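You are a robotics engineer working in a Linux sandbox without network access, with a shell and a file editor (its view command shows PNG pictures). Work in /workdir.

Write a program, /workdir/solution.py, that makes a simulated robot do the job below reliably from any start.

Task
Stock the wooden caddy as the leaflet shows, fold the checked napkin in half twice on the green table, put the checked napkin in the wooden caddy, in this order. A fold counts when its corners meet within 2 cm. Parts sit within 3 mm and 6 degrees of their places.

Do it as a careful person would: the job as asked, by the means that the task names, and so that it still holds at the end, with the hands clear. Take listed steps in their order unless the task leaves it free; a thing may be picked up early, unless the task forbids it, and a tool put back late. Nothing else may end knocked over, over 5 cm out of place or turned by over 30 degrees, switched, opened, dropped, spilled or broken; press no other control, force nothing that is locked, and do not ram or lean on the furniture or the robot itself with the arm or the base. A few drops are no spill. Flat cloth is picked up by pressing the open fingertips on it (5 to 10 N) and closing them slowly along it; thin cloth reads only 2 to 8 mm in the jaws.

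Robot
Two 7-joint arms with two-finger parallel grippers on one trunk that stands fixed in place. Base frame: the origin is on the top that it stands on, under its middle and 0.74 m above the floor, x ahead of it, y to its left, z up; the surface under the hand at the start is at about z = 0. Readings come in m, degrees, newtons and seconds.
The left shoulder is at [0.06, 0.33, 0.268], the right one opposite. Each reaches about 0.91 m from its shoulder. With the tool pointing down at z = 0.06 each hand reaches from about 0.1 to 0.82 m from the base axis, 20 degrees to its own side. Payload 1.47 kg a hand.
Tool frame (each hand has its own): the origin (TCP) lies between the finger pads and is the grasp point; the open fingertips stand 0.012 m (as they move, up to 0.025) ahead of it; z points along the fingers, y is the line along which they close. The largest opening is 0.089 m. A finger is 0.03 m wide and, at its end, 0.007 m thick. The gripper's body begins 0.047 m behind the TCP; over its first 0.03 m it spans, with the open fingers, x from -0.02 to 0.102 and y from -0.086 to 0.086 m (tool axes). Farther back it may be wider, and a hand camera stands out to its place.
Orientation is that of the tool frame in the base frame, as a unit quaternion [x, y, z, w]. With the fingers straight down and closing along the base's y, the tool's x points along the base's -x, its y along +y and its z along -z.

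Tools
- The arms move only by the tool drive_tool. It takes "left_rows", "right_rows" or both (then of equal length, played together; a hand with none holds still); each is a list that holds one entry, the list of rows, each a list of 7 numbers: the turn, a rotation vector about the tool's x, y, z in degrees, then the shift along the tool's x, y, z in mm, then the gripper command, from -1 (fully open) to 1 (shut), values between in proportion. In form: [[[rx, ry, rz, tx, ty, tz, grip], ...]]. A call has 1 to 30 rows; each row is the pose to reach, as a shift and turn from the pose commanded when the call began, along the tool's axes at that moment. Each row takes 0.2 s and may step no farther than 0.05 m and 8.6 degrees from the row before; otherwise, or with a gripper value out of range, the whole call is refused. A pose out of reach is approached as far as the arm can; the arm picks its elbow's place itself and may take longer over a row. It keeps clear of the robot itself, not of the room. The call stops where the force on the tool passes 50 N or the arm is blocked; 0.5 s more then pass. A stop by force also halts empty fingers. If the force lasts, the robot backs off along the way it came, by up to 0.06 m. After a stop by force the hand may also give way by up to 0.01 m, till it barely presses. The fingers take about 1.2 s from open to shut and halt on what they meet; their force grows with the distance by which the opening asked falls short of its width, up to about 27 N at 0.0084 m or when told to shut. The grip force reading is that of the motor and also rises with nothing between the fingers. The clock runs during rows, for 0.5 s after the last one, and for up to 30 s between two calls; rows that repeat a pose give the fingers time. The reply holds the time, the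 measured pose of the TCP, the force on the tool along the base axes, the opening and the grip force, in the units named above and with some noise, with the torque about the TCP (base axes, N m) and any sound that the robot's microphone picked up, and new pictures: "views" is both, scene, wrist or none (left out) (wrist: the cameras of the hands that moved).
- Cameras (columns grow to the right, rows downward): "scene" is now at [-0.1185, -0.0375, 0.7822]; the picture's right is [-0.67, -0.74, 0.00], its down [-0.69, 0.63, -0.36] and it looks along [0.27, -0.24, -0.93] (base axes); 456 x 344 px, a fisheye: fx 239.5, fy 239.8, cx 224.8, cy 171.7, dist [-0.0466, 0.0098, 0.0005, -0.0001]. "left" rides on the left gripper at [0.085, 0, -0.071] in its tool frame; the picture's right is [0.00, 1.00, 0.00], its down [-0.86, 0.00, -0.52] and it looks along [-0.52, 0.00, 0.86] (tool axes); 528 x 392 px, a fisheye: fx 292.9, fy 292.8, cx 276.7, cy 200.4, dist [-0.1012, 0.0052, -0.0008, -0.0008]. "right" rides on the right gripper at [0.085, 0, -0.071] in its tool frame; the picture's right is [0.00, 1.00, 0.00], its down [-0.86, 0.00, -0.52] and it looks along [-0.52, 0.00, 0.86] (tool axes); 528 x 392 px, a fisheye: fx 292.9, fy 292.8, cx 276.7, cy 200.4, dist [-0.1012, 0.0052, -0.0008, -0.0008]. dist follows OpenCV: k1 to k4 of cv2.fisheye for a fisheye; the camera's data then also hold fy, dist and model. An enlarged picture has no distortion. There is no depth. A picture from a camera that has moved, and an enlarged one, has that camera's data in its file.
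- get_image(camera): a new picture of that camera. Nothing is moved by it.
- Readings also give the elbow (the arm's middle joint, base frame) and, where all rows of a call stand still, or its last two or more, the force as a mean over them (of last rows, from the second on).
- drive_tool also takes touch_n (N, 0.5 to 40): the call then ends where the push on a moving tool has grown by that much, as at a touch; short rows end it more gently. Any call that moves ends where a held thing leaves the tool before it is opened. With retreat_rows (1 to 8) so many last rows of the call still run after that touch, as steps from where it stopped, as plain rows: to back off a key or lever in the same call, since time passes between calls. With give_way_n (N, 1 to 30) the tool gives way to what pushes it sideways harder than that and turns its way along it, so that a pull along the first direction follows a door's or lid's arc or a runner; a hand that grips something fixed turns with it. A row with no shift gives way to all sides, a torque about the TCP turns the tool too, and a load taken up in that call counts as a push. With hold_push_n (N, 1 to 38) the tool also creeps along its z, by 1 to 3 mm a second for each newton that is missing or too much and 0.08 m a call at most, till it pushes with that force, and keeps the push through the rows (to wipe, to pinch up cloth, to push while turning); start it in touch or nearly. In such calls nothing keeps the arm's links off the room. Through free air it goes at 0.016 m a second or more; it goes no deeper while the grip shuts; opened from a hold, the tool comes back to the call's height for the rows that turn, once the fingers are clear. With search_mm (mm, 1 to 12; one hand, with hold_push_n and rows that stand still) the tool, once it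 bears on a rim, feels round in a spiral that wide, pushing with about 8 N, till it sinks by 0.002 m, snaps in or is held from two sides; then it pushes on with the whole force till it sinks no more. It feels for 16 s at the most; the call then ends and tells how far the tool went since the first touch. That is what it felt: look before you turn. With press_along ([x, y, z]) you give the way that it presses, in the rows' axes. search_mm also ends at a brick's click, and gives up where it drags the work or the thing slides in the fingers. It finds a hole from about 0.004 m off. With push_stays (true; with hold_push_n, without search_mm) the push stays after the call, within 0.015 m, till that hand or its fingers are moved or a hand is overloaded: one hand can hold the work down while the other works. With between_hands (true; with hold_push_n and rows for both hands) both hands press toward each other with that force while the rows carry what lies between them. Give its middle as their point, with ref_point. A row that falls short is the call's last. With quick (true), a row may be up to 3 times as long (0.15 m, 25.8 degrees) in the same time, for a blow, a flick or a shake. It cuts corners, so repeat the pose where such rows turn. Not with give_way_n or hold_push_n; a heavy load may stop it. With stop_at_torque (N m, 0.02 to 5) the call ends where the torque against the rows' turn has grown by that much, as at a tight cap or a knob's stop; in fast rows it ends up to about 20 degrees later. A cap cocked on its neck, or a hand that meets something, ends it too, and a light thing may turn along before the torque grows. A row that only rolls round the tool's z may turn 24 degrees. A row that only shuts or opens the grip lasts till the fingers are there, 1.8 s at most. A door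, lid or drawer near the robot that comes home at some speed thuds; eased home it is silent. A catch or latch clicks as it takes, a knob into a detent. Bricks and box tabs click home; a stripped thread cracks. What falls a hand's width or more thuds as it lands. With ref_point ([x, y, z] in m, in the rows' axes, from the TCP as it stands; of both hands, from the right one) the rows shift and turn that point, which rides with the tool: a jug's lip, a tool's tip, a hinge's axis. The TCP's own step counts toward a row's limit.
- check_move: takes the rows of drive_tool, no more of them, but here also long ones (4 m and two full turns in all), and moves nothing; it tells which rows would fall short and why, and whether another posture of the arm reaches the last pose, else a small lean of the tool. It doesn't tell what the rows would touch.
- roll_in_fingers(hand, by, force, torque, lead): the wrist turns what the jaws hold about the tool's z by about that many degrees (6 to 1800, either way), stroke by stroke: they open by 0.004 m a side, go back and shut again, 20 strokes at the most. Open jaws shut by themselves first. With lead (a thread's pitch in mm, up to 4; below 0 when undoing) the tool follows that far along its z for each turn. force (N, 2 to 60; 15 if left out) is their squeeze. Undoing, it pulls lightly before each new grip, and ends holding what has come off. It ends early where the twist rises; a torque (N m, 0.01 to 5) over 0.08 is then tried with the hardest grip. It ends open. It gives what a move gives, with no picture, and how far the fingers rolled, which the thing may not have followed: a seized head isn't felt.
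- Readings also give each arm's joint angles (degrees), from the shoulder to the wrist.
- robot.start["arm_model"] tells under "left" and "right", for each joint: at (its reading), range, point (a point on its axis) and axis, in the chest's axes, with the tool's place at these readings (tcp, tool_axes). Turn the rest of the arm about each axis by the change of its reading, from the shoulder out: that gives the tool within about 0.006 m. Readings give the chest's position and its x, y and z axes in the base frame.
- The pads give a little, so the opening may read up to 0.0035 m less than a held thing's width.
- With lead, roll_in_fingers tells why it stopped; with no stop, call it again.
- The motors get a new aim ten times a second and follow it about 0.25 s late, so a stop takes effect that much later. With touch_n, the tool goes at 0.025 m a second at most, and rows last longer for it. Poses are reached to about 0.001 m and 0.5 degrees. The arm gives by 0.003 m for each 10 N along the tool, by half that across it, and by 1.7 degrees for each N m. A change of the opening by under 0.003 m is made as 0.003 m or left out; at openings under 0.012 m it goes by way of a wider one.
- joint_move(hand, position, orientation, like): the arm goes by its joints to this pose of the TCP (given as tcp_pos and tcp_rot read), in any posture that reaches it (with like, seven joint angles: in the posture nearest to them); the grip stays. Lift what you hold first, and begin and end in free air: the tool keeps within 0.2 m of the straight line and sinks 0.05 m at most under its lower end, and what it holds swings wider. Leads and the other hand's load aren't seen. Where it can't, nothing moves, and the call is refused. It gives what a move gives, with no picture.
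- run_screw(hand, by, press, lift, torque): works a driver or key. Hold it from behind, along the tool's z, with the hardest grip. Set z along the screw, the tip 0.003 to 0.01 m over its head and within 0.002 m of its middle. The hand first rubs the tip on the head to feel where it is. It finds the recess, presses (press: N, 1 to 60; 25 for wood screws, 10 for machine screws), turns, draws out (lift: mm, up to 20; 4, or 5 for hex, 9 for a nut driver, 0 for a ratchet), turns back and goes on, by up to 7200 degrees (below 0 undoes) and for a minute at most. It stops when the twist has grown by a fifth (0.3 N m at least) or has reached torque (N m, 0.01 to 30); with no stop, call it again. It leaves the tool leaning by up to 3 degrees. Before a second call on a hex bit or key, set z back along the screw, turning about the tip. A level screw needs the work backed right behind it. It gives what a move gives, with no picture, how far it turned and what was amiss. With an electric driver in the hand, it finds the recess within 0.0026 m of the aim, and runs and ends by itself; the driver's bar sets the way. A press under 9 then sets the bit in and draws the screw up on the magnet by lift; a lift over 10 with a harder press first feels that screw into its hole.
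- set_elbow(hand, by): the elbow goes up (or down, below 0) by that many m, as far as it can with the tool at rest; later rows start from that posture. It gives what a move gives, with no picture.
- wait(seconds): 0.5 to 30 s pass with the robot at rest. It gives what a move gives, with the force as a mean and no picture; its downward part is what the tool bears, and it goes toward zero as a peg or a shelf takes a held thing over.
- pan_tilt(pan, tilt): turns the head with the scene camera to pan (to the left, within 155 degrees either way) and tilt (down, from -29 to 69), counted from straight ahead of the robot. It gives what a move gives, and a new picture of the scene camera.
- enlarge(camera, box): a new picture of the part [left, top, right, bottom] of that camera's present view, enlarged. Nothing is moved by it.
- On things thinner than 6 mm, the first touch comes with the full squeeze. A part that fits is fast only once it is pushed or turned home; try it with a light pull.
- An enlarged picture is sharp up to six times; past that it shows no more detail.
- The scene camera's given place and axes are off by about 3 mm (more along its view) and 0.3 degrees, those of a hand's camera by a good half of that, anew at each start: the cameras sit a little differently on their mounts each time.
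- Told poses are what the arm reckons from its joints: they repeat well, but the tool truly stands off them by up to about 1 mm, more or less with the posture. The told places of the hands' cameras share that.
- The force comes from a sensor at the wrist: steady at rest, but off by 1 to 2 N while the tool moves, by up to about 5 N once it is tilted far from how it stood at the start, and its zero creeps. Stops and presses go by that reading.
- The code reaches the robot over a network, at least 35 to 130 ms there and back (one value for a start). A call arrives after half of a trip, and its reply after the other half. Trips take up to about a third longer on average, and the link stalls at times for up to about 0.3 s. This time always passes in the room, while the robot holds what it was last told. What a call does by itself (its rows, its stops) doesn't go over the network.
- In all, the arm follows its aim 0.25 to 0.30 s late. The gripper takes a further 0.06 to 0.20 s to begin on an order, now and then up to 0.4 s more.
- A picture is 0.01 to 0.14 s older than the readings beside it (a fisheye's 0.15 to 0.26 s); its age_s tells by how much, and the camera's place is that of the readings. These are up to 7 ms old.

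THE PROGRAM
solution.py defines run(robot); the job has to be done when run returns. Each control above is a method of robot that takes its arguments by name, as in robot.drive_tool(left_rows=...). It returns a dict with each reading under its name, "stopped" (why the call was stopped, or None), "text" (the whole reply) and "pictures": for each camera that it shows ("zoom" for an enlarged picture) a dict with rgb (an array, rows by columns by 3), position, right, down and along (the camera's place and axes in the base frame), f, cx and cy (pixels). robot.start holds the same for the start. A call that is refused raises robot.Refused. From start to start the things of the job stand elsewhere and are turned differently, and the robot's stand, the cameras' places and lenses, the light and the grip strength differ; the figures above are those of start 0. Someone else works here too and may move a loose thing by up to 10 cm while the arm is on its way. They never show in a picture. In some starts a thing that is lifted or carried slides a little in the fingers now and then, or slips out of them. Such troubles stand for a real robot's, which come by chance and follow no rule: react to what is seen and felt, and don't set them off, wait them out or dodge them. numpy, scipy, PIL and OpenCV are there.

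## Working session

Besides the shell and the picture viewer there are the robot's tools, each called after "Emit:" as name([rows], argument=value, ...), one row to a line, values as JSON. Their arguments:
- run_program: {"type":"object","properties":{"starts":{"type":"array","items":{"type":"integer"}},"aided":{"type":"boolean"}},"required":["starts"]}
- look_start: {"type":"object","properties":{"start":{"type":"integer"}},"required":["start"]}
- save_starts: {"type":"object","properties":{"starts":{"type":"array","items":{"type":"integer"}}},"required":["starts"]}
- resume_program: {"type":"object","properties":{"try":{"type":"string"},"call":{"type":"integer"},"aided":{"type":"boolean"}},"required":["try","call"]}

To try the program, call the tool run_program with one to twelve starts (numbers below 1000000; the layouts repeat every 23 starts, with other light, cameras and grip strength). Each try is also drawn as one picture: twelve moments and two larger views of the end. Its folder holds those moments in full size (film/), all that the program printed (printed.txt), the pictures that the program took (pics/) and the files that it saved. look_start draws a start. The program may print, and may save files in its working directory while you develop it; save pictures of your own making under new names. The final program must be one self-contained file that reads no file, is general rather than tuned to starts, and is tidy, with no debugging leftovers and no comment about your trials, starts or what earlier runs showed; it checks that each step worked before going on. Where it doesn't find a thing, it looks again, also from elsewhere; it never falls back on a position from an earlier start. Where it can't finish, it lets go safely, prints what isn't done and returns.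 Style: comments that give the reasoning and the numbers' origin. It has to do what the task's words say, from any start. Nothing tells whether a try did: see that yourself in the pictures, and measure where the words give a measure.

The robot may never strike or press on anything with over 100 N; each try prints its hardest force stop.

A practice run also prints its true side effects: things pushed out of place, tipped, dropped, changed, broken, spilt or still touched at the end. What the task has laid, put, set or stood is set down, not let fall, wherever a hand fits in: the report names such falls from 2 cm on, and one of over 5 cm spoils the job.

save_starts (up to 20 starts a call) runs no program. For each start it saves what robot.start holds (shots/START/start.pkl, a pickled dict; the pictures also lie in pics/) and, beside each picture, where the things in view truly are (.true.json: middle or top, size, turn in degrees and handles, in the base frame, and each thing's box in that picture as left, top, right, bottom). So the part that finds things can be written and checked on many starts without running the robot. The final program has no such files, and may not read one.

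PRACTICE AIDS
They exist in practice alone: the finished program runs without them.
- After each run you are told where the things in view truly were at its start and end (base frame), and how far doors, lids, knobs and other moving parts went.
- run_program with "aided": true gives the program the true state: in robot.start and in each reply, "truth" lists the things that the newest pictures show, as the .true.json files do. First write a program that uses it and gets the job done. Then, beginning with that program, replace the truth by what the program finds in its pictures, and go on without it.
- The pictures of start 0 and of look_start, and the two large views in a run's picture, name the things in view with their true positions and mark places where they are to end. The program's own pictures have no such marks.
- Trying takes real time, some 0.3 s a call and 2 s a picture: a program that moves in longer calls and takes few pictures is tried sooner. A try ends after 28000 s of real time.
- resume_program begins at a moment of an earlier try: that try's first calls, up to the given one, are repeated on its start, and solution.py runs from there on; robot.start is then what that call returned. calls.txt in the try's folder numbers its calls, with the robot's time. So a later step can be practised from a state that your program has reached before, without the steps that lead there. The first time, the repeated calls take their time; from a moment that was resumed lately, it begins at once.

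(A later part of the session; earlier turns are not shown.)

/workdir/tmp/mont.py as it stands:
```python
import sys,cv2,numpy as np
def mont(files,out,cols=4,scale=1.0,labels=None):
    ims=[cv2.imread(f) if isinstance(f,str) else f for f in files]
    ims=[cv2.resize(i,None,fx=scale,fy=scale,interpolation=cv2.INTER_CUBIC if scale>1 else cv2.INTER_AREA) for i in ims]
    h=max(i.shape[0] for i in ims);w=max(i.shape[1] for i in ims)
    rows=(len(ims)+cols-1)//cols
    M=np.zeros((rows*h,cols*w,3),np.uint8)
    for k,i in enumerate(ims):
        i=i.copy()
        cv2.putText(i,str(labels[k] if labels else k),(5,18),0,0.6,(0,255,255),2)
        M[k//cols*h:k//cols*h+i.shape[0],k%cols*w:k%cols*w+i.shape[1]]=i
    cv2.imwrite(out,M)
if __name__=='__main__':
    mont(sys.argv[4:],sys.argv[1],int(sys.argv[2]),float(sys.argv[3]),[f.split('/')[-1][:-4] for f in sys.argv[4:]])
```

View /workdir/tmp/a.png

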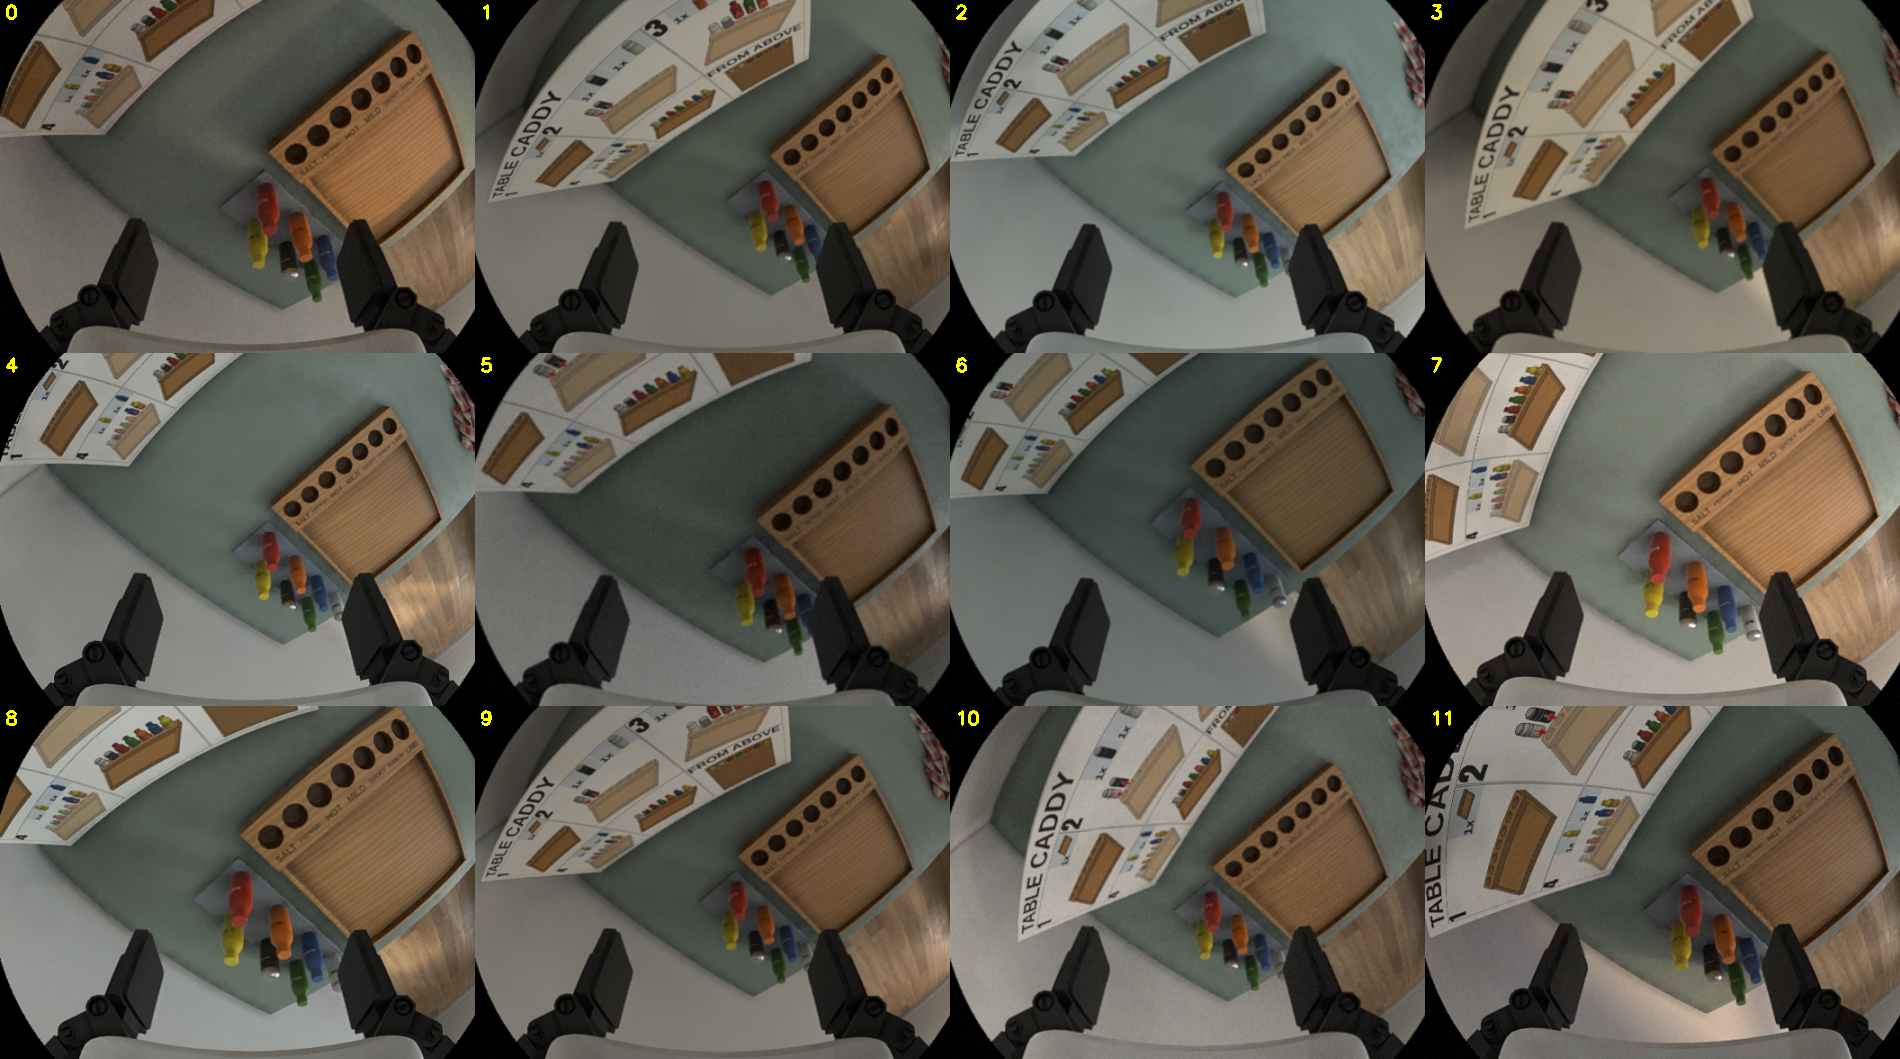

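```bash
cd /workdir; mkdir -p dev; cat > dev/lib0.py <<'E'
import time, pickle
import numpy as np, cv2
from scipy.spatial.transform import Rotation as Rot, Slerp

def unit(v):
    v=np.asarray(v,float); return v/np.linalg.norm(v)
def down(yaw, tilt=0.0, roll=0.0):
    """tool pointing down; yaw = heading of tool's -x (the camera looks that way); tilt leans fingers toward heading"""
    return Rot.from_euler('z',yaw,degrees=True)*Rot.from_euler('y',180-tilt,degrees=True)*Rot.from_euler('x',roll,degrees=True)
class Bot:
    def __init__(s,robot):
        s.r=robot; s.last=robot.start; s.n=0
        s.grip={h:(-1.0 if s.last[h+'_gripper_width']>0.08 else 1-2*s.last[h+'_gripper_width']/0.089 if s.last[h+'_grasp_force']<3 else 1.0) for h in('left','right')}
        s.st=dict(robot.start)
    def upd(s,r):
        s.last=r; s.st.update(r); return r
    def pos(s,h): return np.array(s.st[h+'_tcp_pos'])
    def rot(s,h): return Rot.from_quat(s.st[h+'_tcp_rot'])
    def play(s,paths,views='none',**kw):
        """paths: hand -> list of (pos, rot, grip)"""
        n=max(len(p) for p in paths.values())
        base={h:(s.pos(h),s.rot(h)) for h in paths}
        for i in range(0,n,30):
            a={}
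            for h,p in paths.items():
                p=p+[p[-1]]*(n-len(p)); p0,R0=base[h]
                a[h+'_rows']=[[[*map(float,(R0.inv()*R).as_rotvec(degrees=True)),*map(float,1000*R0.inv().apply(q-p0)),float(g)] for q,R,g in p[i:i+30]]]
                q,R,g=p[i:i+30][-1]; base[h]=(np.array(q),R); s.grip[h]=g
            r=s.upd(s.r.drive_tool(views=views if i+30>=n else 'none',**a,**kw))
            if r['stopped']:
                print('stopped:',r['stopped']); break
        return r
    def line(s,h,way,step=0.04,astep=7.5,start=None,grip=None):
        p,R=start or (s.pos(h),s.rot(h)); out=[]; g=s.grip[h] if grip is None else grip
        for q,Q in way:
            q=p if q is None else np.array(q,float); Q=R if Q is None else Q
            d=(R.inv()*Q).as_rotvec()
            n=int(max(1,np.ceil(np.linalg.norm(q-p)/step),np.ceil(np.degrees(np.linalg.norm(d))/astep)))
            out+=[(p+(q-p)*k/n,R*Rot.from_rotvec(d*k/n),g) for k in range(1,n+1)]
            p,R=q,Q
        return out
    def go(s,h,p=None,R=None,step=0.04,grip=None,**kw):
        r=s.play({h:s.line(h,[(p,R)],step,grip=grip)},**kw)
        if p is not None and np.linalg.norm(s.pos(h)-p)>0.004 and not r['stopped']: print('SHORT',h,np.round(s.pos(h)-p,4), r['text'][:300])
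        return r
    def pic(s,c):
        return s.r.get_image(camera=c)['pictures'][c]
    def show(s,h):
        print(h,np.round(s.pos(h),4),'F',s.st[h+'_force'],'w',s.st[h+'_gripper_width'],'gf',s.st[h+'_grasp_force'],'J',s.st[h+'_joint angles'],'t',s.st['clock'])
E
cat > dev/e1.py <<'E'
def run(robot):
    b=Bot(robot)
    print([m for m in dir(robot) if not m.startswith('_')])
    b.go('right',[0.45,-0.47,0.40])
    b.go('right',[0.55,-0.36,0.30],down(-135,35)); b.show('right')
    b.pic('right')
    r=robot.enlarge(camera='right',box=[120,0,440,240]); print(r['text'], {k:v for k,v in r['pictures']['zoom'].items() if k!='rgb'})
    b.go('right',[0.50,-0.40,0.22],down(-135,20)); b.show('right')
    b.pic('right')
    robot.enlarge(camera='right',box=[100,0,280,140]);robot.enlarge(camera='right',box=[270,0,450,140])
    b.go('right',[0.55,-0.35,0.25],down(-45,0)); b.show('right')
    b.pic('right')
    b.go('left',[0.25,0.0,0.22],down(-45,-20)); b.show('left')
    b.pic('left')
    b.go('left',[0.25,0.0,0.25],down(-90,0)); b.show('left')
    r=b.go('left',[0.35,0.25,0.3],down(-45,0),views='both'); b.show('left')
    print(r['text'])
    r=robot.pan_tilt(pan=0,tilt=69); print(r['text'])
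    robot.enlarge(camera='scene',box=[140,80,320,260])
E
cat dev/lib0.py dev/e1.py > solution.py
```

```text
(no output)
```

Emit:
run_program(starts=[0], aided=true)

```text
start 0: the program ran to its end; ended at 13 s after 16 calls; force stops 0; side effects: none; picture: runs/004_start0/film.png
truly, at the start (base frame, m): white shaker middle [0.717, -0.297, 0.048], turned 135.0 degrees; black shaker middle [0.674, -0.419, 0.048], turned 135.0 degrees; red sauce bottle middle [0.552, -0.462, 0.055], turned 135.0 degrees; green sauce bottle middle [0.729, -0.364, 0.055], turned 135.0 degrees; orange sauce bottle middle [0.607, -0.407, 0.055], turned 135.0 degrees; ranch bottle middle [0.662, -0.352, 0.055], turned 135.0 degrees; lime juice bottle middle [0.619, -0.474, 0.055], turned 135.0 degrees; checked napkin middle [0.194, 0.027, 0.014], its own corners [[0.247, 0.031, 0.001], [0.231, -0.056, 0.004], [0.12, -0.092, 0.001], [0.168, 0.155, 0.001]], 35% lying open; green table top [0.214, -0.26, 0.0], turned 135.0 degrees; wooden caddy top [0.508, -0.227, 0.006], turned 135.0 degrees; table caddy leaflet middle [0.249, -0.608, 0.133], turned 127.0 degrees; wooden caddy middle [0.486, -0.249, 0.015], turned 135.0 degrees; bottle board middle [0.654, -0.4, 0.004], turned 135.0 degrees
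truly, at the end (base frame, m): white shaker middle [0.717, -0.297, 0.048], turned 135.0 degrees; black shaker middle [0.674, -0.419, 0.048], turned 135.0 degrees; red sauce bottle middle [0.552, -0.462, 0.055], turned 135.0 degrees; green sauce bottle middle [0.729, -0.364, 0.055], turned 135.0 degrees; orange sauce bottle middle [0.607, -0.407, 0.055], turned 135.0 degrees; ranch bottle middle [0.662, -0.352, 0.055], turned 135.0 degrees; lime juice bottle middle [0.619, -0.474, 0.055], turned 135.0 degrees; checked napkin middle [0.194, 0.027, 0.014], its own corners [[0.247, 0.031, 0.001], [0.231, -0.056, 0.004], [0.12, -0.092, 0.001], [0.168, 0.155, 0.001]], 35% lying open; green table top [0.214, -0.26, 0.0], turned 135.0 degrees; wooden caddy top [0.508, -0.227, 0.006], turned 135.0 degrees; wooden caddy middle [0.486, -0.249, 0.015], turned 135.0 degrees; bottle board middle [0.654, -0.4, 0.004], turned 135.0 degrees; table caddy leaflet middle [0.249, -0.608, 0.133], turned 127.0 degrees
t_force: [0.2, 0.1, 0.1]
left_wrist_torque: [-0.01, 0.03, 0.0]
left_gripper_width: 0.0888
left_grasp_force: 0.0
left_joint angles: [30.3, 8.0, 13.2, 97.4, -1.1, 77.4, -142.6]
left_elbow: [0.1331, 0.2742
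left [ 0.4321 -0.0145  0.2863] F [0.2, 0.1, 0.1] w 0.0888 gf 0.0 J [30.3, 8.0, 13.2, 97.4, -1.1, 77.4, -142.6] t 10.2
SHORT left [ 0.0814 -0.2633 -0.0139] clock: 10.9
left_tcp_pos: [0.4314, -0.0133, 0.2861]
left_tcp_rot: [0.058, 0.998, 0.01, -0.021]
left_force: [0.1, 0.1, 0.2]
left_wrist_torque: [-0.02, 0.02, 0.0]
left_gripper_width: 0.0888
left_grasp_force: 0.0
left_joint angles: [30.2, 7.7, 13.2, 97.7, -1.1, 77.4, -143.1]
left_elbow: [0.1319, 0.2739
left [ 0.4314 -0.0133  0.2861] F [0.1, 0.1, 0.2] w 0.0888 gf 0.0 J [30.2, 7.7, 13.2, 97.7, -1.1, 77.4, -143.1] t 10.9
clock: 10.9
left_tcp_pos: [0.4314, -0.0133, 0.2861]
left_tcp_rot: [0.058, 0.998, 0.01, -0.021]
left_force: [0.1, 0.1, 0.2]
left_wrist_torque: [-0.02, 0.02, 0.0]
left_gripper_width: 0.0888
left_grasp_force: 0.0
left_joint angles: [30.2, 7.7, 13.2, 97.7, -1.1, 77.4, -143.1]
left_elbow: [0.1319, 0.2739, 0.5509]
left hand out of reach, approached as far as the arm can: row 1 (row 1: the arm would meet the other arm; short by 0.038 m and 5.0 degrees)
right_tcp_pos: [0.5497, -0.35, 0.2493]
right_tcp_rot: [0.383, 0.924, -0.002, -0.001]
right_force: [-0.2, -0.3, 0.1]
right_wrist_torque: [0.05, -0.02, -0.01]
right_gripper_width: 0.0888
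right_grasp_force: 0.1
right_joint angles: [-134.8, -100.1, 45.2, 102.2, 91.7, 135.7, 172.9]
right_elbow: [0.2941, -0.1469, 0.2531]
left joints allow a turn about the tool's z of: [0.0, -20.0]
chest position: [-0.0001, 0.0002, 0.2681]
chest axes: [[1.0, 0.0, 0.0], [0.0, 1.0, 0.0], [0.0, 0.0, 1.0]]
head pan, tilt: [-42.1, 68.8]
clock: 12.5
left_tcp_pos: [0.4314, -0.0134, 0.2862]
left_tcp_rot: [0.059, 0.998, 0.01, -0.021]
left_force: [0.2, 0.0, 0.2]
left_wrist_torque: [0.0, 0.02, 0.0]
left_gripper_width: 0.0888
left_grasp_force: 0.1
left_joint angles: [30.2, 7.7, 13.2, 97.7, -1.1, 77.4, -143.1]
left_elbow: [0.1319, 0.2739, 0.5509]
right_tcp_pos: [0.5497, -0.35, 0.2493]
right_tcp_rot: [0.383, 0.924, -0.001, -0.001]
right_force: [-0.1, -0.4, 0.0]
right_wrist_torque: [0.07, 0.01, -0.01]
right_gripper_width: 0.0888
right_grasp_force: 0.0
right_joint angles: [-134.8, -100.1, 45.2, 102.2, 91.7, 135.7, 172.9]
right_elbow: [0.2941, -0.1469, 0.2531]
chest position: [-0.0001, 0.0002, 0.2681]
chest axes: [[1.0, 0.0, 0.0], [0.0, 1.0, 0.0], [0.0, 0.0, 1.0]]
head pan, tilt: [-0.1, 68.8]
```

```bash
cd /workdir; ls runs/004_start0 runs/004_start0/pics; cat runs/004_start0/calls.txt; grep -v '^left_\|^right_\|^chest\|^head' runs/004_start0/printed.txt | cut -c1-700; python3 tmp/mont.py tmp/a.png 3 1 runs/004_start0/pics/*.png
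```

```text
runs/004_start0:
calls.txt
film
film.png
pics
printed.txt
solution.py

runs/004_start0/pics:
000_left.json
000_left.png
000_right.json
000_right.png
000_scene.json
000_scene.png
003_right.json
003_right.png
004_zoom.json
004_zoom.png
007_right.json
007_right.png
008_zoom.json
008_zoom.png
009_zoom.json
009_zoom.png
011_right.json
011_right.png
013_left.json
013_left.png
015_left.json
015_left.png
015_scene.json
015_scene.png
016_scene.json
016_scene.png
017_zoom.json
017_zoom.png
1 1.4 s drive_tool
2 4.7 s drive_tool
3 4.8 s get_image
4 4.8 s enlarge
5 6.4 s drive_tool
6 6.5 s get_image
7 6.5 s enlarge
8 6.6 s enlarge
9 8.3 s drive_tool
10 8.3 s get_image
11 9.3 s drive_tool
12 9.4 s get_image
13 10.2 s drive_tool
14 10.9 s drive_tool
15 12.5 s pan_tilt
16 12.5 s enlarge
['Refused', 'start']
SHORT right [-0.0495 -0.0535  0.05  ] clock: 4.7
right [ 0.5005 -0.4135  0.35  ] F [0.3, -0.3, -0.2] w 0.0888 gf 0.1 J [-157.2, -105.0, 14.5, 95.7, 86.2, 147.8, 175.3] t 4.7
1.00 times; it has an f, cx and cy of its own {'position': array([ 0.4705, -0.3154,  0.3905]), 'right': array([ 0.9055,  0.3706, -0.2067]), 'down': array([ 0.3932, -0.5499,  0.7368]), 'along': array([ 0.1594, -0.7485, -0.6437]), 'f': 294.3, 'cx': 255.0, 'cy': 407.8, 'age_s': 0.162}
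SHORT right [ 0.0004 -0.0141  0.1278] clock: 6.4
right [ 0.5004 -0.4141  0.3478] F [-0.2, -0.1, -0.3] w 0.0888 gf 0.0 J [-163.8, -106.5, 7.5, 95.8, 91.9, 153.7, 175.5] t 6.4
right [ 0.5497 -0.3502  0.2493] F [-0.1, -0.3, 0.1] w 0.0888 gf 0.1 J [-134.9, -100.0, 45.2, 102.2, 91.7, 135.7, 172.8] t 8.3
SHORT left [ 0.182  -0.0145  0.0664] clock: 9.3
left [ 0.432  -0.0145  0.2864] F [0.2, 0.1, 0.2] w 0.0888 gf 0.0 J [30.3, 7.9, 13.2, 97.4, -1.1, 77.4, -142.6] t 9.3
SHORT left [ 0.1821 -0.0145  0.0363] clock: 10.2
left [ 0.4321 -0.0145  0.2863] F [0.2, 0.1, 0.1] w 0.0888 gf 0.0 J [30.3, 8.0, 13.2, 97.4, -1.1, 77.4, -142.6] t 10.2
SHORT left [ 0.0814 -0.2633 -0.0139] clock: 10.9
left [ 0.4314 -0.0133  0.2861] F [0.1, 0.1, 0.2] w 0.0888 gf 0.0 J [30.2, 7.7, 13.2, 97.7, -1.1, 77.4, -143.1] t 10.9
clock: 10.9
left hand out of reach, approached as far as the arm can: row 1 (row 1: the arm would meet the other arm; short by 0.038 m and 5.0 degrees)
left joints allow a turn about the tool's z of: [0.0, -20.0]
clock: 12.5
```

View /workdir/runs/004_start0/film.png

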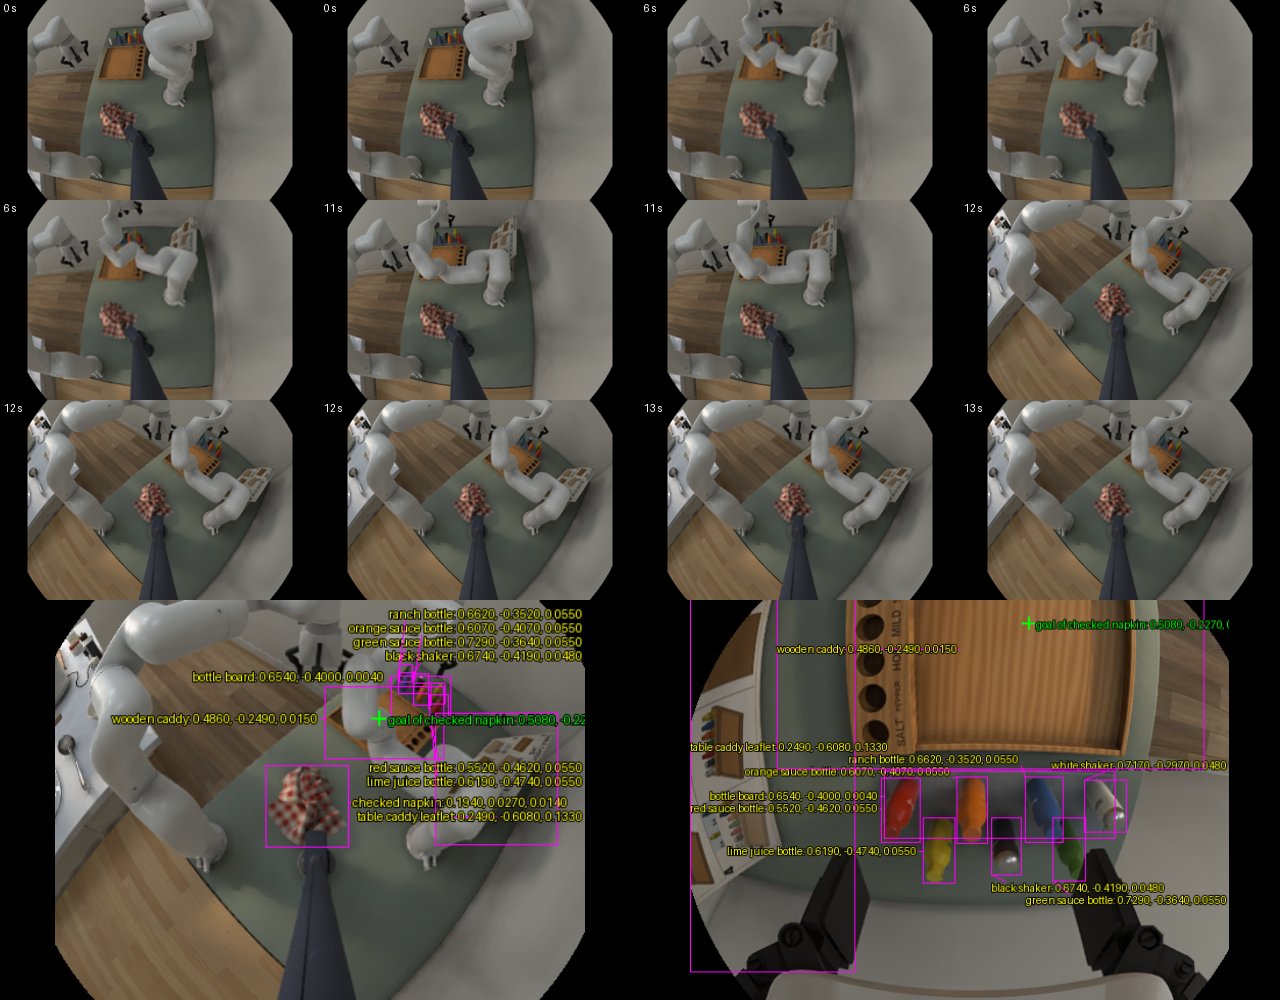

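View /workdir/tmp/a.png

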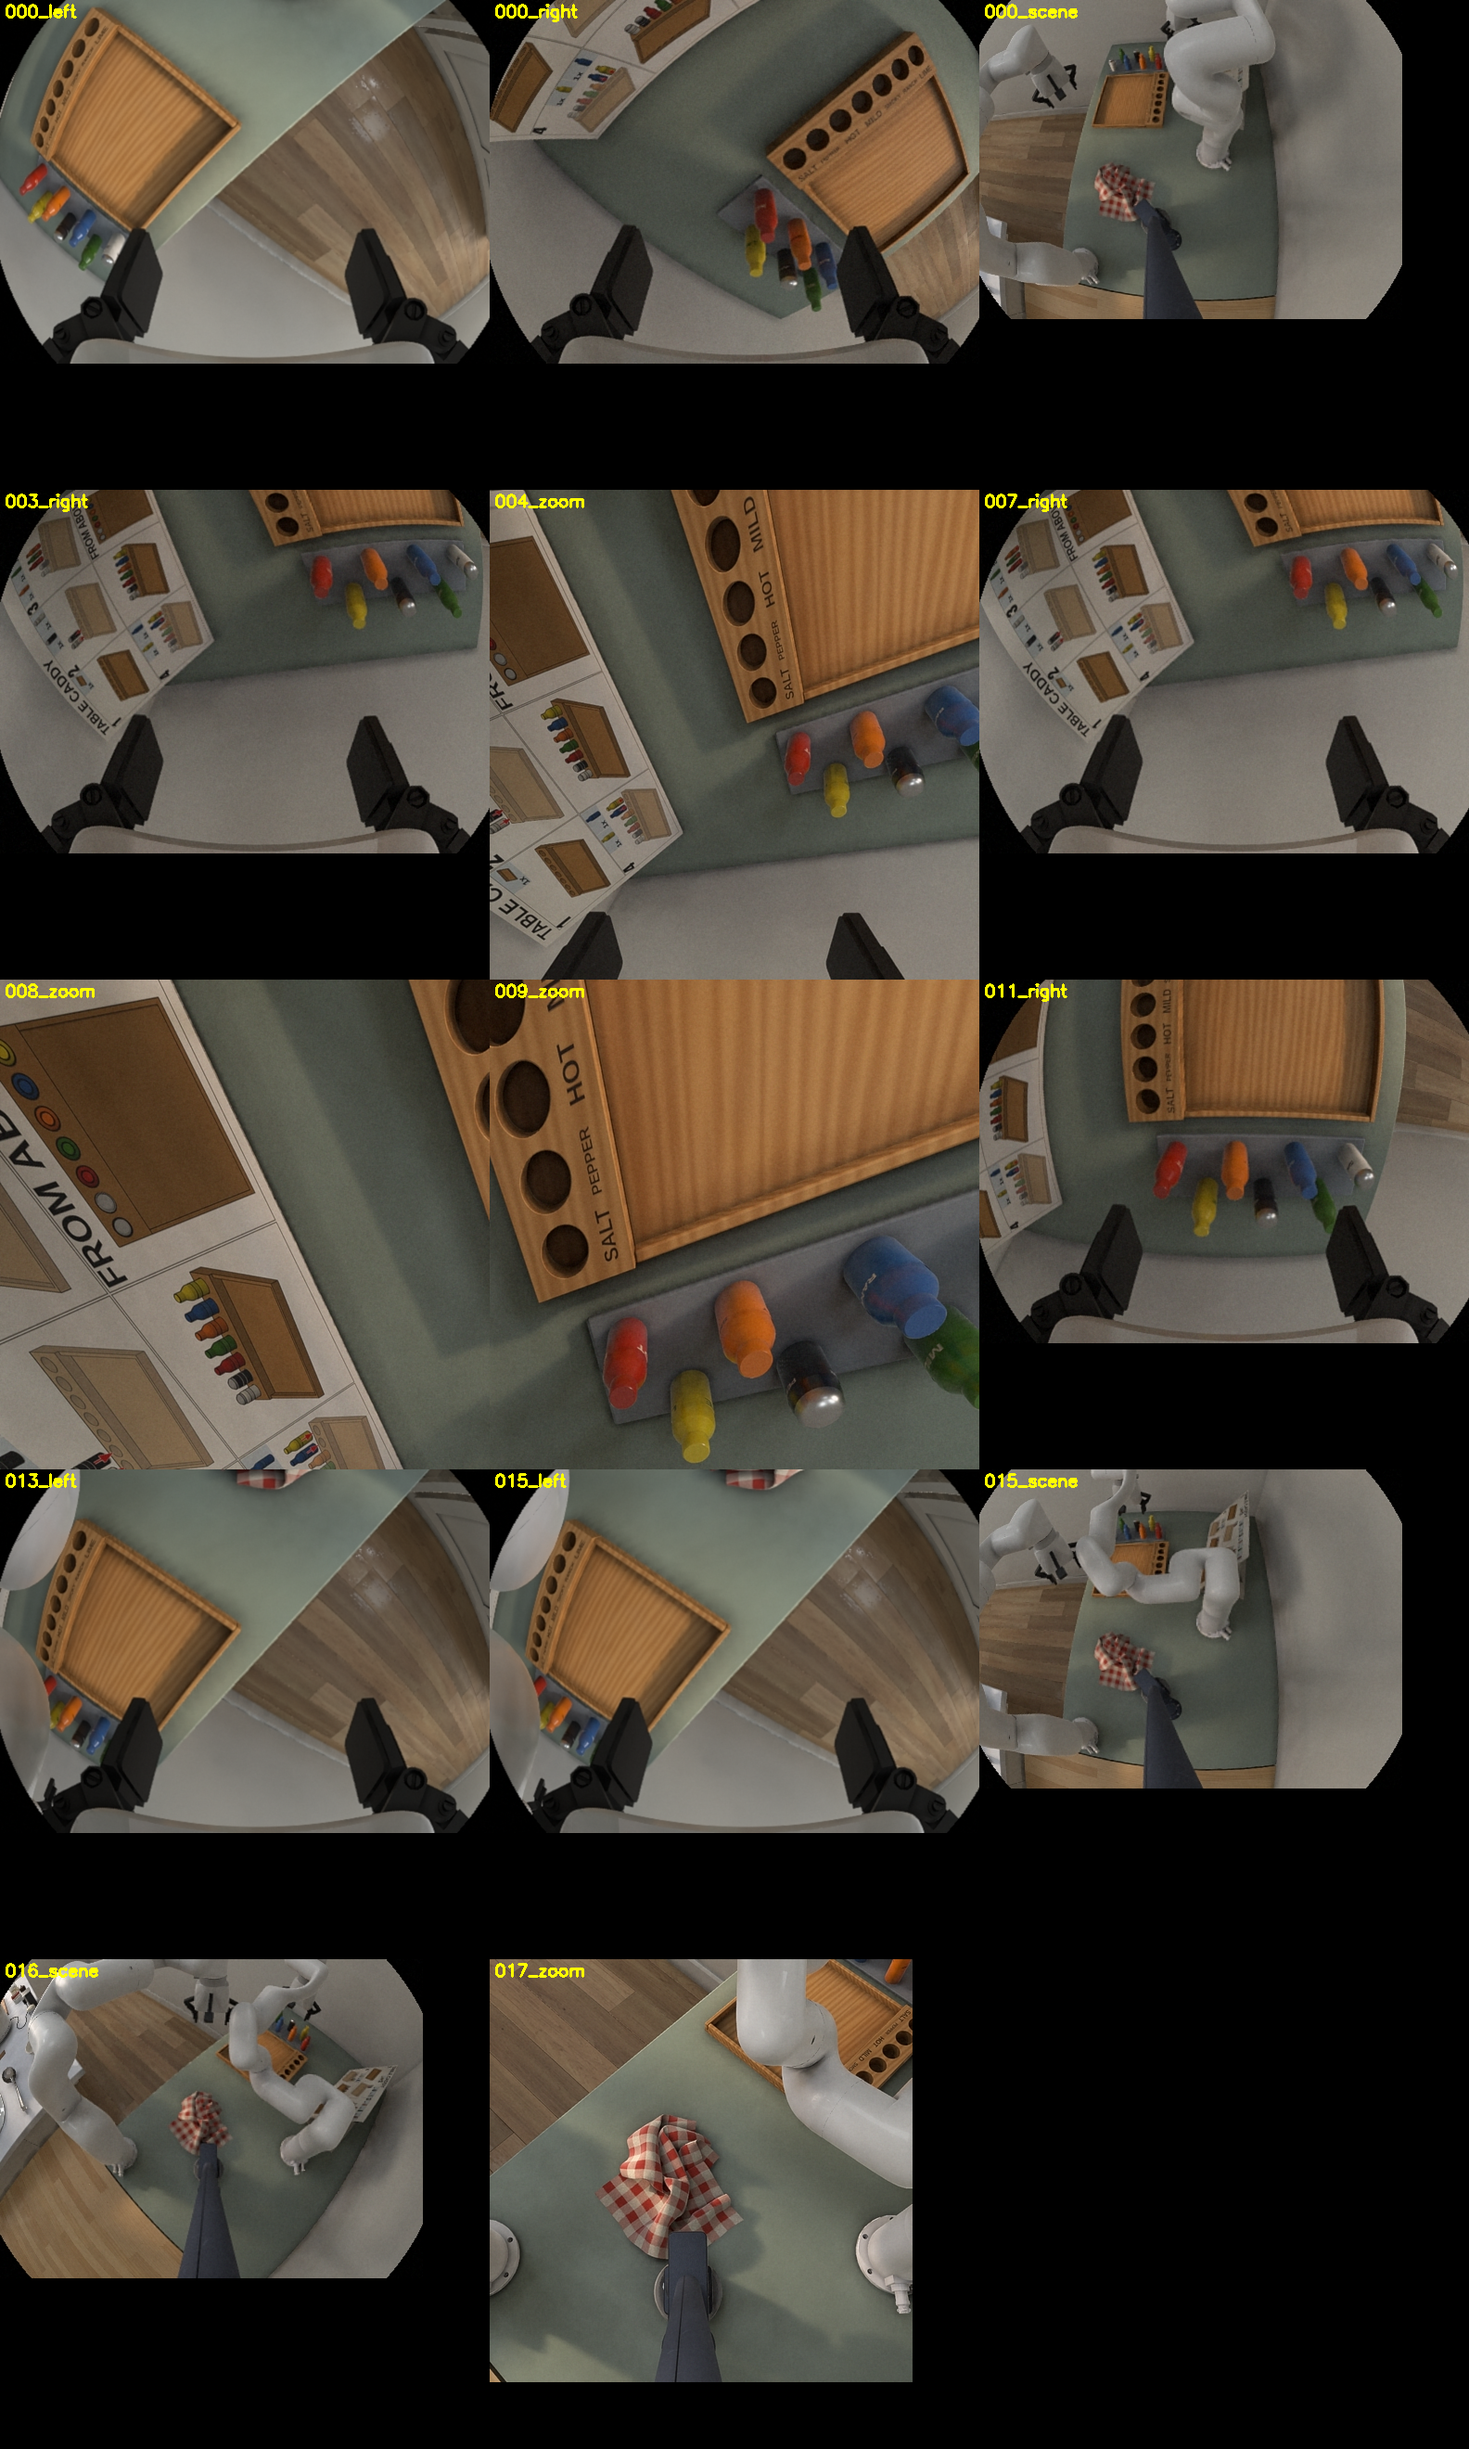

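```bash
cd /workdir; cat >> dev/lib0.py <<'E'

class Kin:
    def __init__(s,start,h):
        m=start['arm_model'][h]; c=np.array(start['chest position'])
        s.at=np.array(m['at']); s.rng=np.array(m['range']); s.pt=np.array(m['point'])+c
        s.ax=np.array([unit(a) for a in m['axis']]); s.tcp=np.array(m['tcp'])+c
        s.R=Rot.from_matrix(np.array(m['tool_axes']).T).as_matrix()
    def fk(s,q):
        R=np.eye(3); t=np.zeros(3); P=[];A=[]
        for p,a,d in zip(s.pt,s.ax,np.radians(np.asarray(q)-s.at)):
            P.append(R@p+t);A.append(R@a)
            M=cv2.Rodrigues(a*d)[0]; t=t+R@(p-M@p); R=R@M
        return R@s.tcp+t,R@s.R,np.array(P),np.array(A)
    def ik(s,p,Rr,q0,pref=None):
        q=np.array(q0,float); Rm=Rr.as_matrix()
        for i in range(200):
            t,R,P,A=s.fk(q)
            e=np.r_[p-t,0.3*Rot.from_matrix(Rm@R.T).as_rotvec()]
            J=np.vstack([np.cross(A,t-P).T,0.3*A.T])
            Ji=J.T@np.linalg.inv(J@J.T+1e-5*np.eye(6))
            d=Ji@e
            z=np.zeros(7); z[2]=-0.3*np.radians(q[2]-(pref or 0))
            d=d+(np.eye(7)-Ji@J)@z
            d*=min(1,0.2/max(abs(d).max(),1e-9))
            q=np.clip(q+np.degrees(d),s.rng[:,0],s.rng[:,1])
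            if abs(d).max()<1e-4: break
        return q,np.linalg.norm(e)
E
cat > tmp/k.py <<'E'
exec(open('dev/lib0.py').read())
np.set_printoptions(precision=3,suppress=True,linewidth=150)
for i in range(23):
    d=pickle.load(open(f'shots/{i}/start.pkl','rb')); print(i,d['left_tcp_pos'],d['left_joint angles'],d['right_tcp_pos'],d['right_joint angles'])
d=pickle.load(open('shots/0/start.pkl','rb'))
K={h:Kin(d,h) for h in('left','right')}
print(K['right'].fk([-134.9, -100.0, 45.2, 102.2, 91.7, 135.7, 172.8])[:1])
for h in K:
    print(h,*K[h].fk(np.zeros(7)),sep='\n')
for h,p,y,t in [('right',[.729,-.364,.07],135,0),('right',[.729,-.364,.2],135,0),('right',[.3,-.25,.07],135,0),('right',[.5,-.35,.3],225,0),('right',[.12,-.1,.0],135,0),('right',[.2,0.1,.0],180,0),('left',[.12,.1,.0],135,0),('left',[.4,-.15,.0],135,0),('left',[.5,-.22,.0],135,0),('left',[.4,0.1,.45],135,0)]:
    q0=K[h].at.copy(); q0[6]=0
    print(h,p,y,*K[h].ik(np.array(p),down(y,t),q0))
E
python3 tmp/k.py
```

```text
0 [0.4624, -0.0169, 0.2972] [30.2, 10.5, 11.8, 92.9, -2.2, 76.9, -137.7] [0.4137, -0.4899, 0.2754] [-69.0, -22.9, 38.5, 126.4, 14.7, 72.2, 142.6]
1 [0.4617, -0.0314, 0.3497] [38.6, 13.1, 4.0, 80.7, -0.9, 86.2, -137.5] [0.3764, -0.5366, 0.3457] [-55.9, -20.6, 18.6, 117.0, 6.4, 82.7, 140.7]
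2 [0.4623, -0.0084, 0.2998] [28.3, 9.4, 13.0, 93.9, -2.2, 76.9, -138.5] [0.3437, -0.5074, 0.362] [-57.8, -29.4, 18.8, 120.7, 9.1, 87.4, 138.3]
3 [0.462, -0.0273, 0.3345] [37.9, 12.2, 4.4, 84.4, -1.0, 83.5, -137.7] [0.377, -0.5266, 0.3541] [-60.2, -22.3, 22.5, 116.3, 8.4, 84.5, 140.0]
4 [0.3884, -0.0516, 0.3072] [46.0, 4.7, 3.5, 98.4, -0.3, 77.0, -130.5] [0.3646, -0.4982, 0.366] [-58.8, -27.1, 22.2, 117.8, 9.8, 87.8, 140.7]
5 [0.4631, -0.0003, 0.3517] [27.8, 9.2, 13.0, 85.7, -2.1, 85.4, -139.1] [0.3821, -0.5133, 0.2931] [-60.9, -23.8, 26.1, 126.9, 10.7, 74.9, 140.6]
6 [0.4594, -0.0556, 0.2593] [35.3, 15.8, 10.2, 92.1, -2.9, 72.4, -134.1] [0.4495, -0.4494, 0.3395] [-71.7, -21.1, 45.1, 112.6, 14.9, 82.9, 149.5]
7 [0.3856, -0.0672, 0.3259] [44.1, 6.9, 7.1, 92.6, -0.9, 80.6, -128.7] [0.4199, -0.4441, 0.2755] [-67.3, -27.2, 41.7, 127.9, 18.4, 73.9, 145.8]
8 [0.3888, -0.0491, 0.2877] [41.9, 4.5, 7.5, 101.8, -0.6, 73.7, -130.4] [0.4557, -0.4505, 0.2573] [-63.9, -16.4, 42.6, 124.4, 11.9, 68.2, 153.2]
9 [0.4618, -0.0276, 0.2679] [33.6, 12.1, 9.0, 95.5, -2.0, 72.5, -136.9] [0.3765, -0.4903, 0.3667] [-63.7, -27.3, 27.4, 116.7, 12.2, 88.0, 140.6]
10 [0.4616, -0.0295, 0.2942] [34.0, 12.0, 8.9, 91.3, -1.9, 76.7, -136.9] [0.3578, -0.4875, 0.3544] [-60.5, -30.4, 23.8, 121.5, 11.8, 86.9, 139.6]
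11 [0.3165, -0.0455, 0.3668] [46.7, -4.3, 8.5, 98.8, 0.6, 85.3, -125.1] [0.4187, -0.4851, 0.2764] [-69.4, -22.6, 39.8, 125.7, 14.8, 72.5, 143.5]
12 [0.4617, -0.0334, 0.2991] [34.2, 12.6, 9.1, 89.8, -2.0, 77.8, -136.4] [0.442, -0.4483, 0.3058] [-69.1, -22.5, 43.6, 119.5, 15.6, 77.6, 148.9]
13 [0.3872, -0.0578, 0.2994] [42.8, 5.6, 7.5, 98.6, -0.7, 75.9, -129.6] [0.4187, -0.4672, 0.3253] [-58.0, -22.0, 30.5, 119.4, 11.1, 80.1, 148.7]
14 [0.5322, 0.0039, 0.2807] [15.0, 20.9, 24.7, 83.2, -8.8, 77.8, -139.8] [0.3406, -0.49, 0.3664] [-57.8, -31.9, 19.8, 121.4, 10.3, 89.0, 139.0]
15 [0.4626, -0.0045, 0.359] [28.7, 9.9, 12.6, 83.5, -2.2, 86.8, -138.8] [0.3919, -0.507, 0.3109] [-62.5, -23.3, 28.3, 123.1, 11.1, 77.8, 141.5]
16 [0.3864, -0.0627, 0.2865] [47.4, 6.3, 3.1, 99.7, -0.4, 74.0, -129.4] [0.3774, -0.4061, 0.3436] [-55.2, -35.5, 29.6, 124.8, 16.7, 87.2, 148.7]
17 [0.4632, -0.0071, 0.3423] [30.2, 9.9, 11.1, 86.3, -2.1, 84.1, -138.5] [0.3776, -0.5176, 0.2974] [-62.0, -24.3, 26.1, 126.6, 10.8, 75.7, 139.3]
18 [0.3183, -0.0313, 0.3667] [51.8, -6.3, 2.4, 101.1, 0.2, 85.1, -125.9] [0.4376, -0.4729, 0.2681] [-70.2, -20.1, 43.6, 124.5, 14.5, 70.9, 146.7]
19 [0.4569, -0.0726, 0.2665] [21.3, 19.7, 29.4, 87.9, -9.8, 75.0, -128.2] [0.3453, -0.4074, 0.3333] [-53.5, -41.3, 25.8, 130.7, 16.7, 87.8, 145.8]
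20 [0.4632, 0.0065, 0.3008] [25.3, 7.6, 14.5, 96.1, -2.0, 76.5, -139.7] [0.4209, -0.4833, 0.305] [-71.7, -23.4, 40.6, 121.1, 15.4, 77.5, 143.0]
21 [0.4629, 0.002, 0.3414] [27.5, 8.5, 12.9, 88.2, -1.9, 83.4, -139.4] [0.3853, -0.5077, 0.3558] [-65.3, -24.2, 28.6, 116.2, 11.4, 85.5, 140.2]
22 [0.4628, -0.0074, 0.2937] [32.4, 9.2, 8.3, 95.0, -1.4, 75.9, -139.0] [0.3944, -0.5054, 0.311] [-62.2, -23.1, 28.5, 123.0, 11.1, 77.6, 142.0]
(array([ 0.55, -0.35,  0.25]),)
left
[-0.041  0.33   1.15 ]
[[-1.  0. -0.]
 [-0. -1. -0.]
 [-0. -0.  1.]]
[[ 0.06   0.33   0.268]
 [ 0.06   0.33   0.268]
 [ 0.06   0.33   0.561]
 [ 0.112  0.33   0.561]
 [ 0.035  0.33   0.904]
 [ 0.035  0.33   0.904]
 [-0.041  0.33   1.001]]
[[ 0.  0. -1.]
 [-0.  1.  0.]
 [ 0.  0. -1.]
 [ 0.  1.  0.]
 [ 0. -0. -1.]
 [-0.  1. -0.]
 [ 0.  0. -1.]]
right
[-0.041 -0.33   1.15 ]
[[-1. -0.  0.]
 [ 0. -1.  0.]
 [ 0.  0.  1.]]
[[ 0.06  -0.33   0.268]
 [ 0.06  -0.33   0.268]
 [ 0.06  -0.33   0.561]
 [ 0.112 -0.33   0.561]
 [ 0.035 -0.33   0.904]
 [ 0.035 -0.33   0.904]
 [-0.041 -0.33   1.001]]
[[ 0.  0.  1.]
 [-0.  1.  0.]
 [-0. -0.  1.]
 [ 0.  1.  0.]
 [-0.  0.  1.]
 [ 0.  1.  0.]
 [ 0.  0.  1.]]
right [0.729, -0.364, 0.07] 135 [-2.951 49.723  0.038 69.68  -0.032 60.594 42.088] 5.463080146240631e-09
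right [0.729, -0.364, 0.2] 135 [-2.941 44.503  0.028 57.177 -0.019 78.317 42.079] 3.4281868916280022e-09
right [0.3, -0.25, 0.07] 135 [ 18.352 -26.092   0.039 171.405   0.02   34.684  63.371] 1.16135874304376e-08
right [0.5, -0.35, 0.3] 225 [ -2.663  -7.492   0.031 113.283   0.001  74.205 -47.635] 3.847146332680439e-09
right [0.12, -0.1, 0.0] 135 [ 75.31   -7.498   0.035 175.388  -0.007  12.107 120.352] 1.725236354415201e-08
right [0.2, 0.1, 0.0] 180 [ -36.296 -116.      76.053  127.371  115.013  121.223   28.113] 0.08128541598268858
left [0.12, 0.1, 0.0] 135 [ 75.378  -7.436   0.035 175.299   0.028  12.144  30.387] 1.739931134820831e-08
left [0.4, -0.15, 0.0] 135 [54.664 40.624  0.05  98.76  -0.058 40.623  9.745] 8.19163078479775e-09
left [0.5, -0.22, 0.0] 135 [51.344 66.3    0.035 51.484 -0.045 62.223  6.374] 5.022252908821995e-09
left [0.4, 0.1, 0.45] 135 [ 34.079  -8.43    0.03   89.253   0.005  99.184 -10.893] 3.8996606233507184e-09
```

```bash
cd /workdir; cat >> dev/lib0.py <<'E'

def jgo(b,h,p,R,j7=None):
    if not hasattr(b,'K'): b.K={a:Kin(ARM,a) for a in('left','right')}
    K=b.K[h]; s=1 if h=='right' else -1
    az=np.degrees(np.arctan2(p[1]+s*0.33,p[0]-0.06))
    best=None
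    for w in ([-120,0,120] if j7 is None else [j7]):
        q,e=K.ik(np.array(p),R,[s*az,10,0,110,0,60,w])
        c=e*1e4+abs(q[6])*0.01+abs(q[2])
        if best is None or c<best[0]: best=(c,q)
    r=b.upd(b.r.joint_move(hand=h,position=list(map(float,p)),orientation=list(map(float,R.as_quat())),like=list(map(float,best[1]))))
    if r['stopped']: print('jstop',r['stopped'])
    return r
def project(c,P):
    d=np.asarray(P,float)-c['position']; x,y,z=d@c['right'],d@c['down'],d@c['along']
    if c.get('model')=='fisheye':
        r=np.hypot(x,y)+1e-12; t=np.arctan2(r,z); k=c['dist']
        s=t*(1+k[0]*t**2+k[1]*t**4+k[2]*t**6+k[3]*t**8)/r
    else: s=1/z
    return np.stack([c['cx']+c['f']*x*s,c['cy']+c.get('fy',c['f'])*y*s],-1)
def zoom(b,c,P,pad=4):
    uv=project(c[1],P); lo=uv.min(0)-pad; hi=uv.max(0)+pad
    H,W=c[1]['rgb'].shape[:2]
    box=[int(max(0,lo[0])),int(max(0,lo[1])),int(min(W,hi[0])),int(min(H,hi[1]))]
    return b.r.enlarge(camera=c[0],box=box)['pictures']['zoom']
def ab(a,b,z=0.0): return np.array([(b-a)*0.70711,(a+b)*0.70711,z])
E
python3 -c "
import pickle
d=pickle.load(open('shots/0/start.pkl','rb'))
open('dev/lib0.py','a').write('ARM='+repr({'arm_model':d['arm_model'],'chest position':d['chest position']})+'\n')"
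cat > dev/e1.py <<'E'
def run(robot):
    b=Bot(robot)
    jgo(b,'left',[0.45,0.25,0.35],down(150)); b.show('left')
    b.go('right',[0.45,-0.45,0.40])
    jgo(b,'right',[0.47,-0.42,0.30],down(217,75)); b.show('right')
    c=b.pic('right')
    zoom(b,('right',c),[[0.249+s*0.21*-0.6+t*0.8,-0.608+s*0.21*0.8+t*0.6,z] for s in(-1,1) for t,z in((0.05,0),(-0.05,0.265))])
    for s0 in (-1,0):
      zoom(b,('right',c),[[0.249+s*0.21*-0.6+t*0.8,-0.608+s*0.21*0.8+t*0.6,z] for s in(s0,s0+1) for t,z in((0.05,0),(-0.05,0.265))])
    jgo(b,'right',ab(-0.53,0.04,0.16),down(135,31)); b.show('right')
    c=b.pic('right'); zoom(b,('right',c),[ab(a,x,0.03) for a in(-0.67,-0.37) for x in (0,0.08)])
    zoom(b,('right',c),[ab(a,x,0.03) for a in(-0.67,-0.58) for x in (0,0.08)])
    jgo(b,'right',ab(-0.72,0.18,0.2),down(135,0)); b.show('right')
    c=b.pic('right'); zoom(b,('right',c),[ab(a,x,0.05) for a in(-0.8,-0.69) for x in (0.03,0.33)])
    jgo(b,'right',ab(-0.53,0.18,0.15),down(270,70)); b.show('right')
    c=b.pic('right'); zoom(b,('right',c),[ab(-0.74,x,z) for z in(0,0.1) for x in (0.03,0.2)])
    jgo(b,'right',[0.47,-0.42,0.35],down(135,0)); b.show('right')
    c=robot.pan_tilt(pan=0,tilt=69)['pictures']['scene']
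    zoom(b,('scene',c),[[x,y,0] for x in (0.03,0.35) for y in(-0.14,0.2)])
    jgo(b,'left',[0.25,0.03,0.25],down(180,20)); b.show('left')
    c=b.pic('left');zoom(b,('left',c),[[x,y,0] for x in (0.03,0.33) for y in(-0.12,0.18)])
E
cat dev/lib0.py dev/e1.py > solution.py
```

```text
(no output)
```

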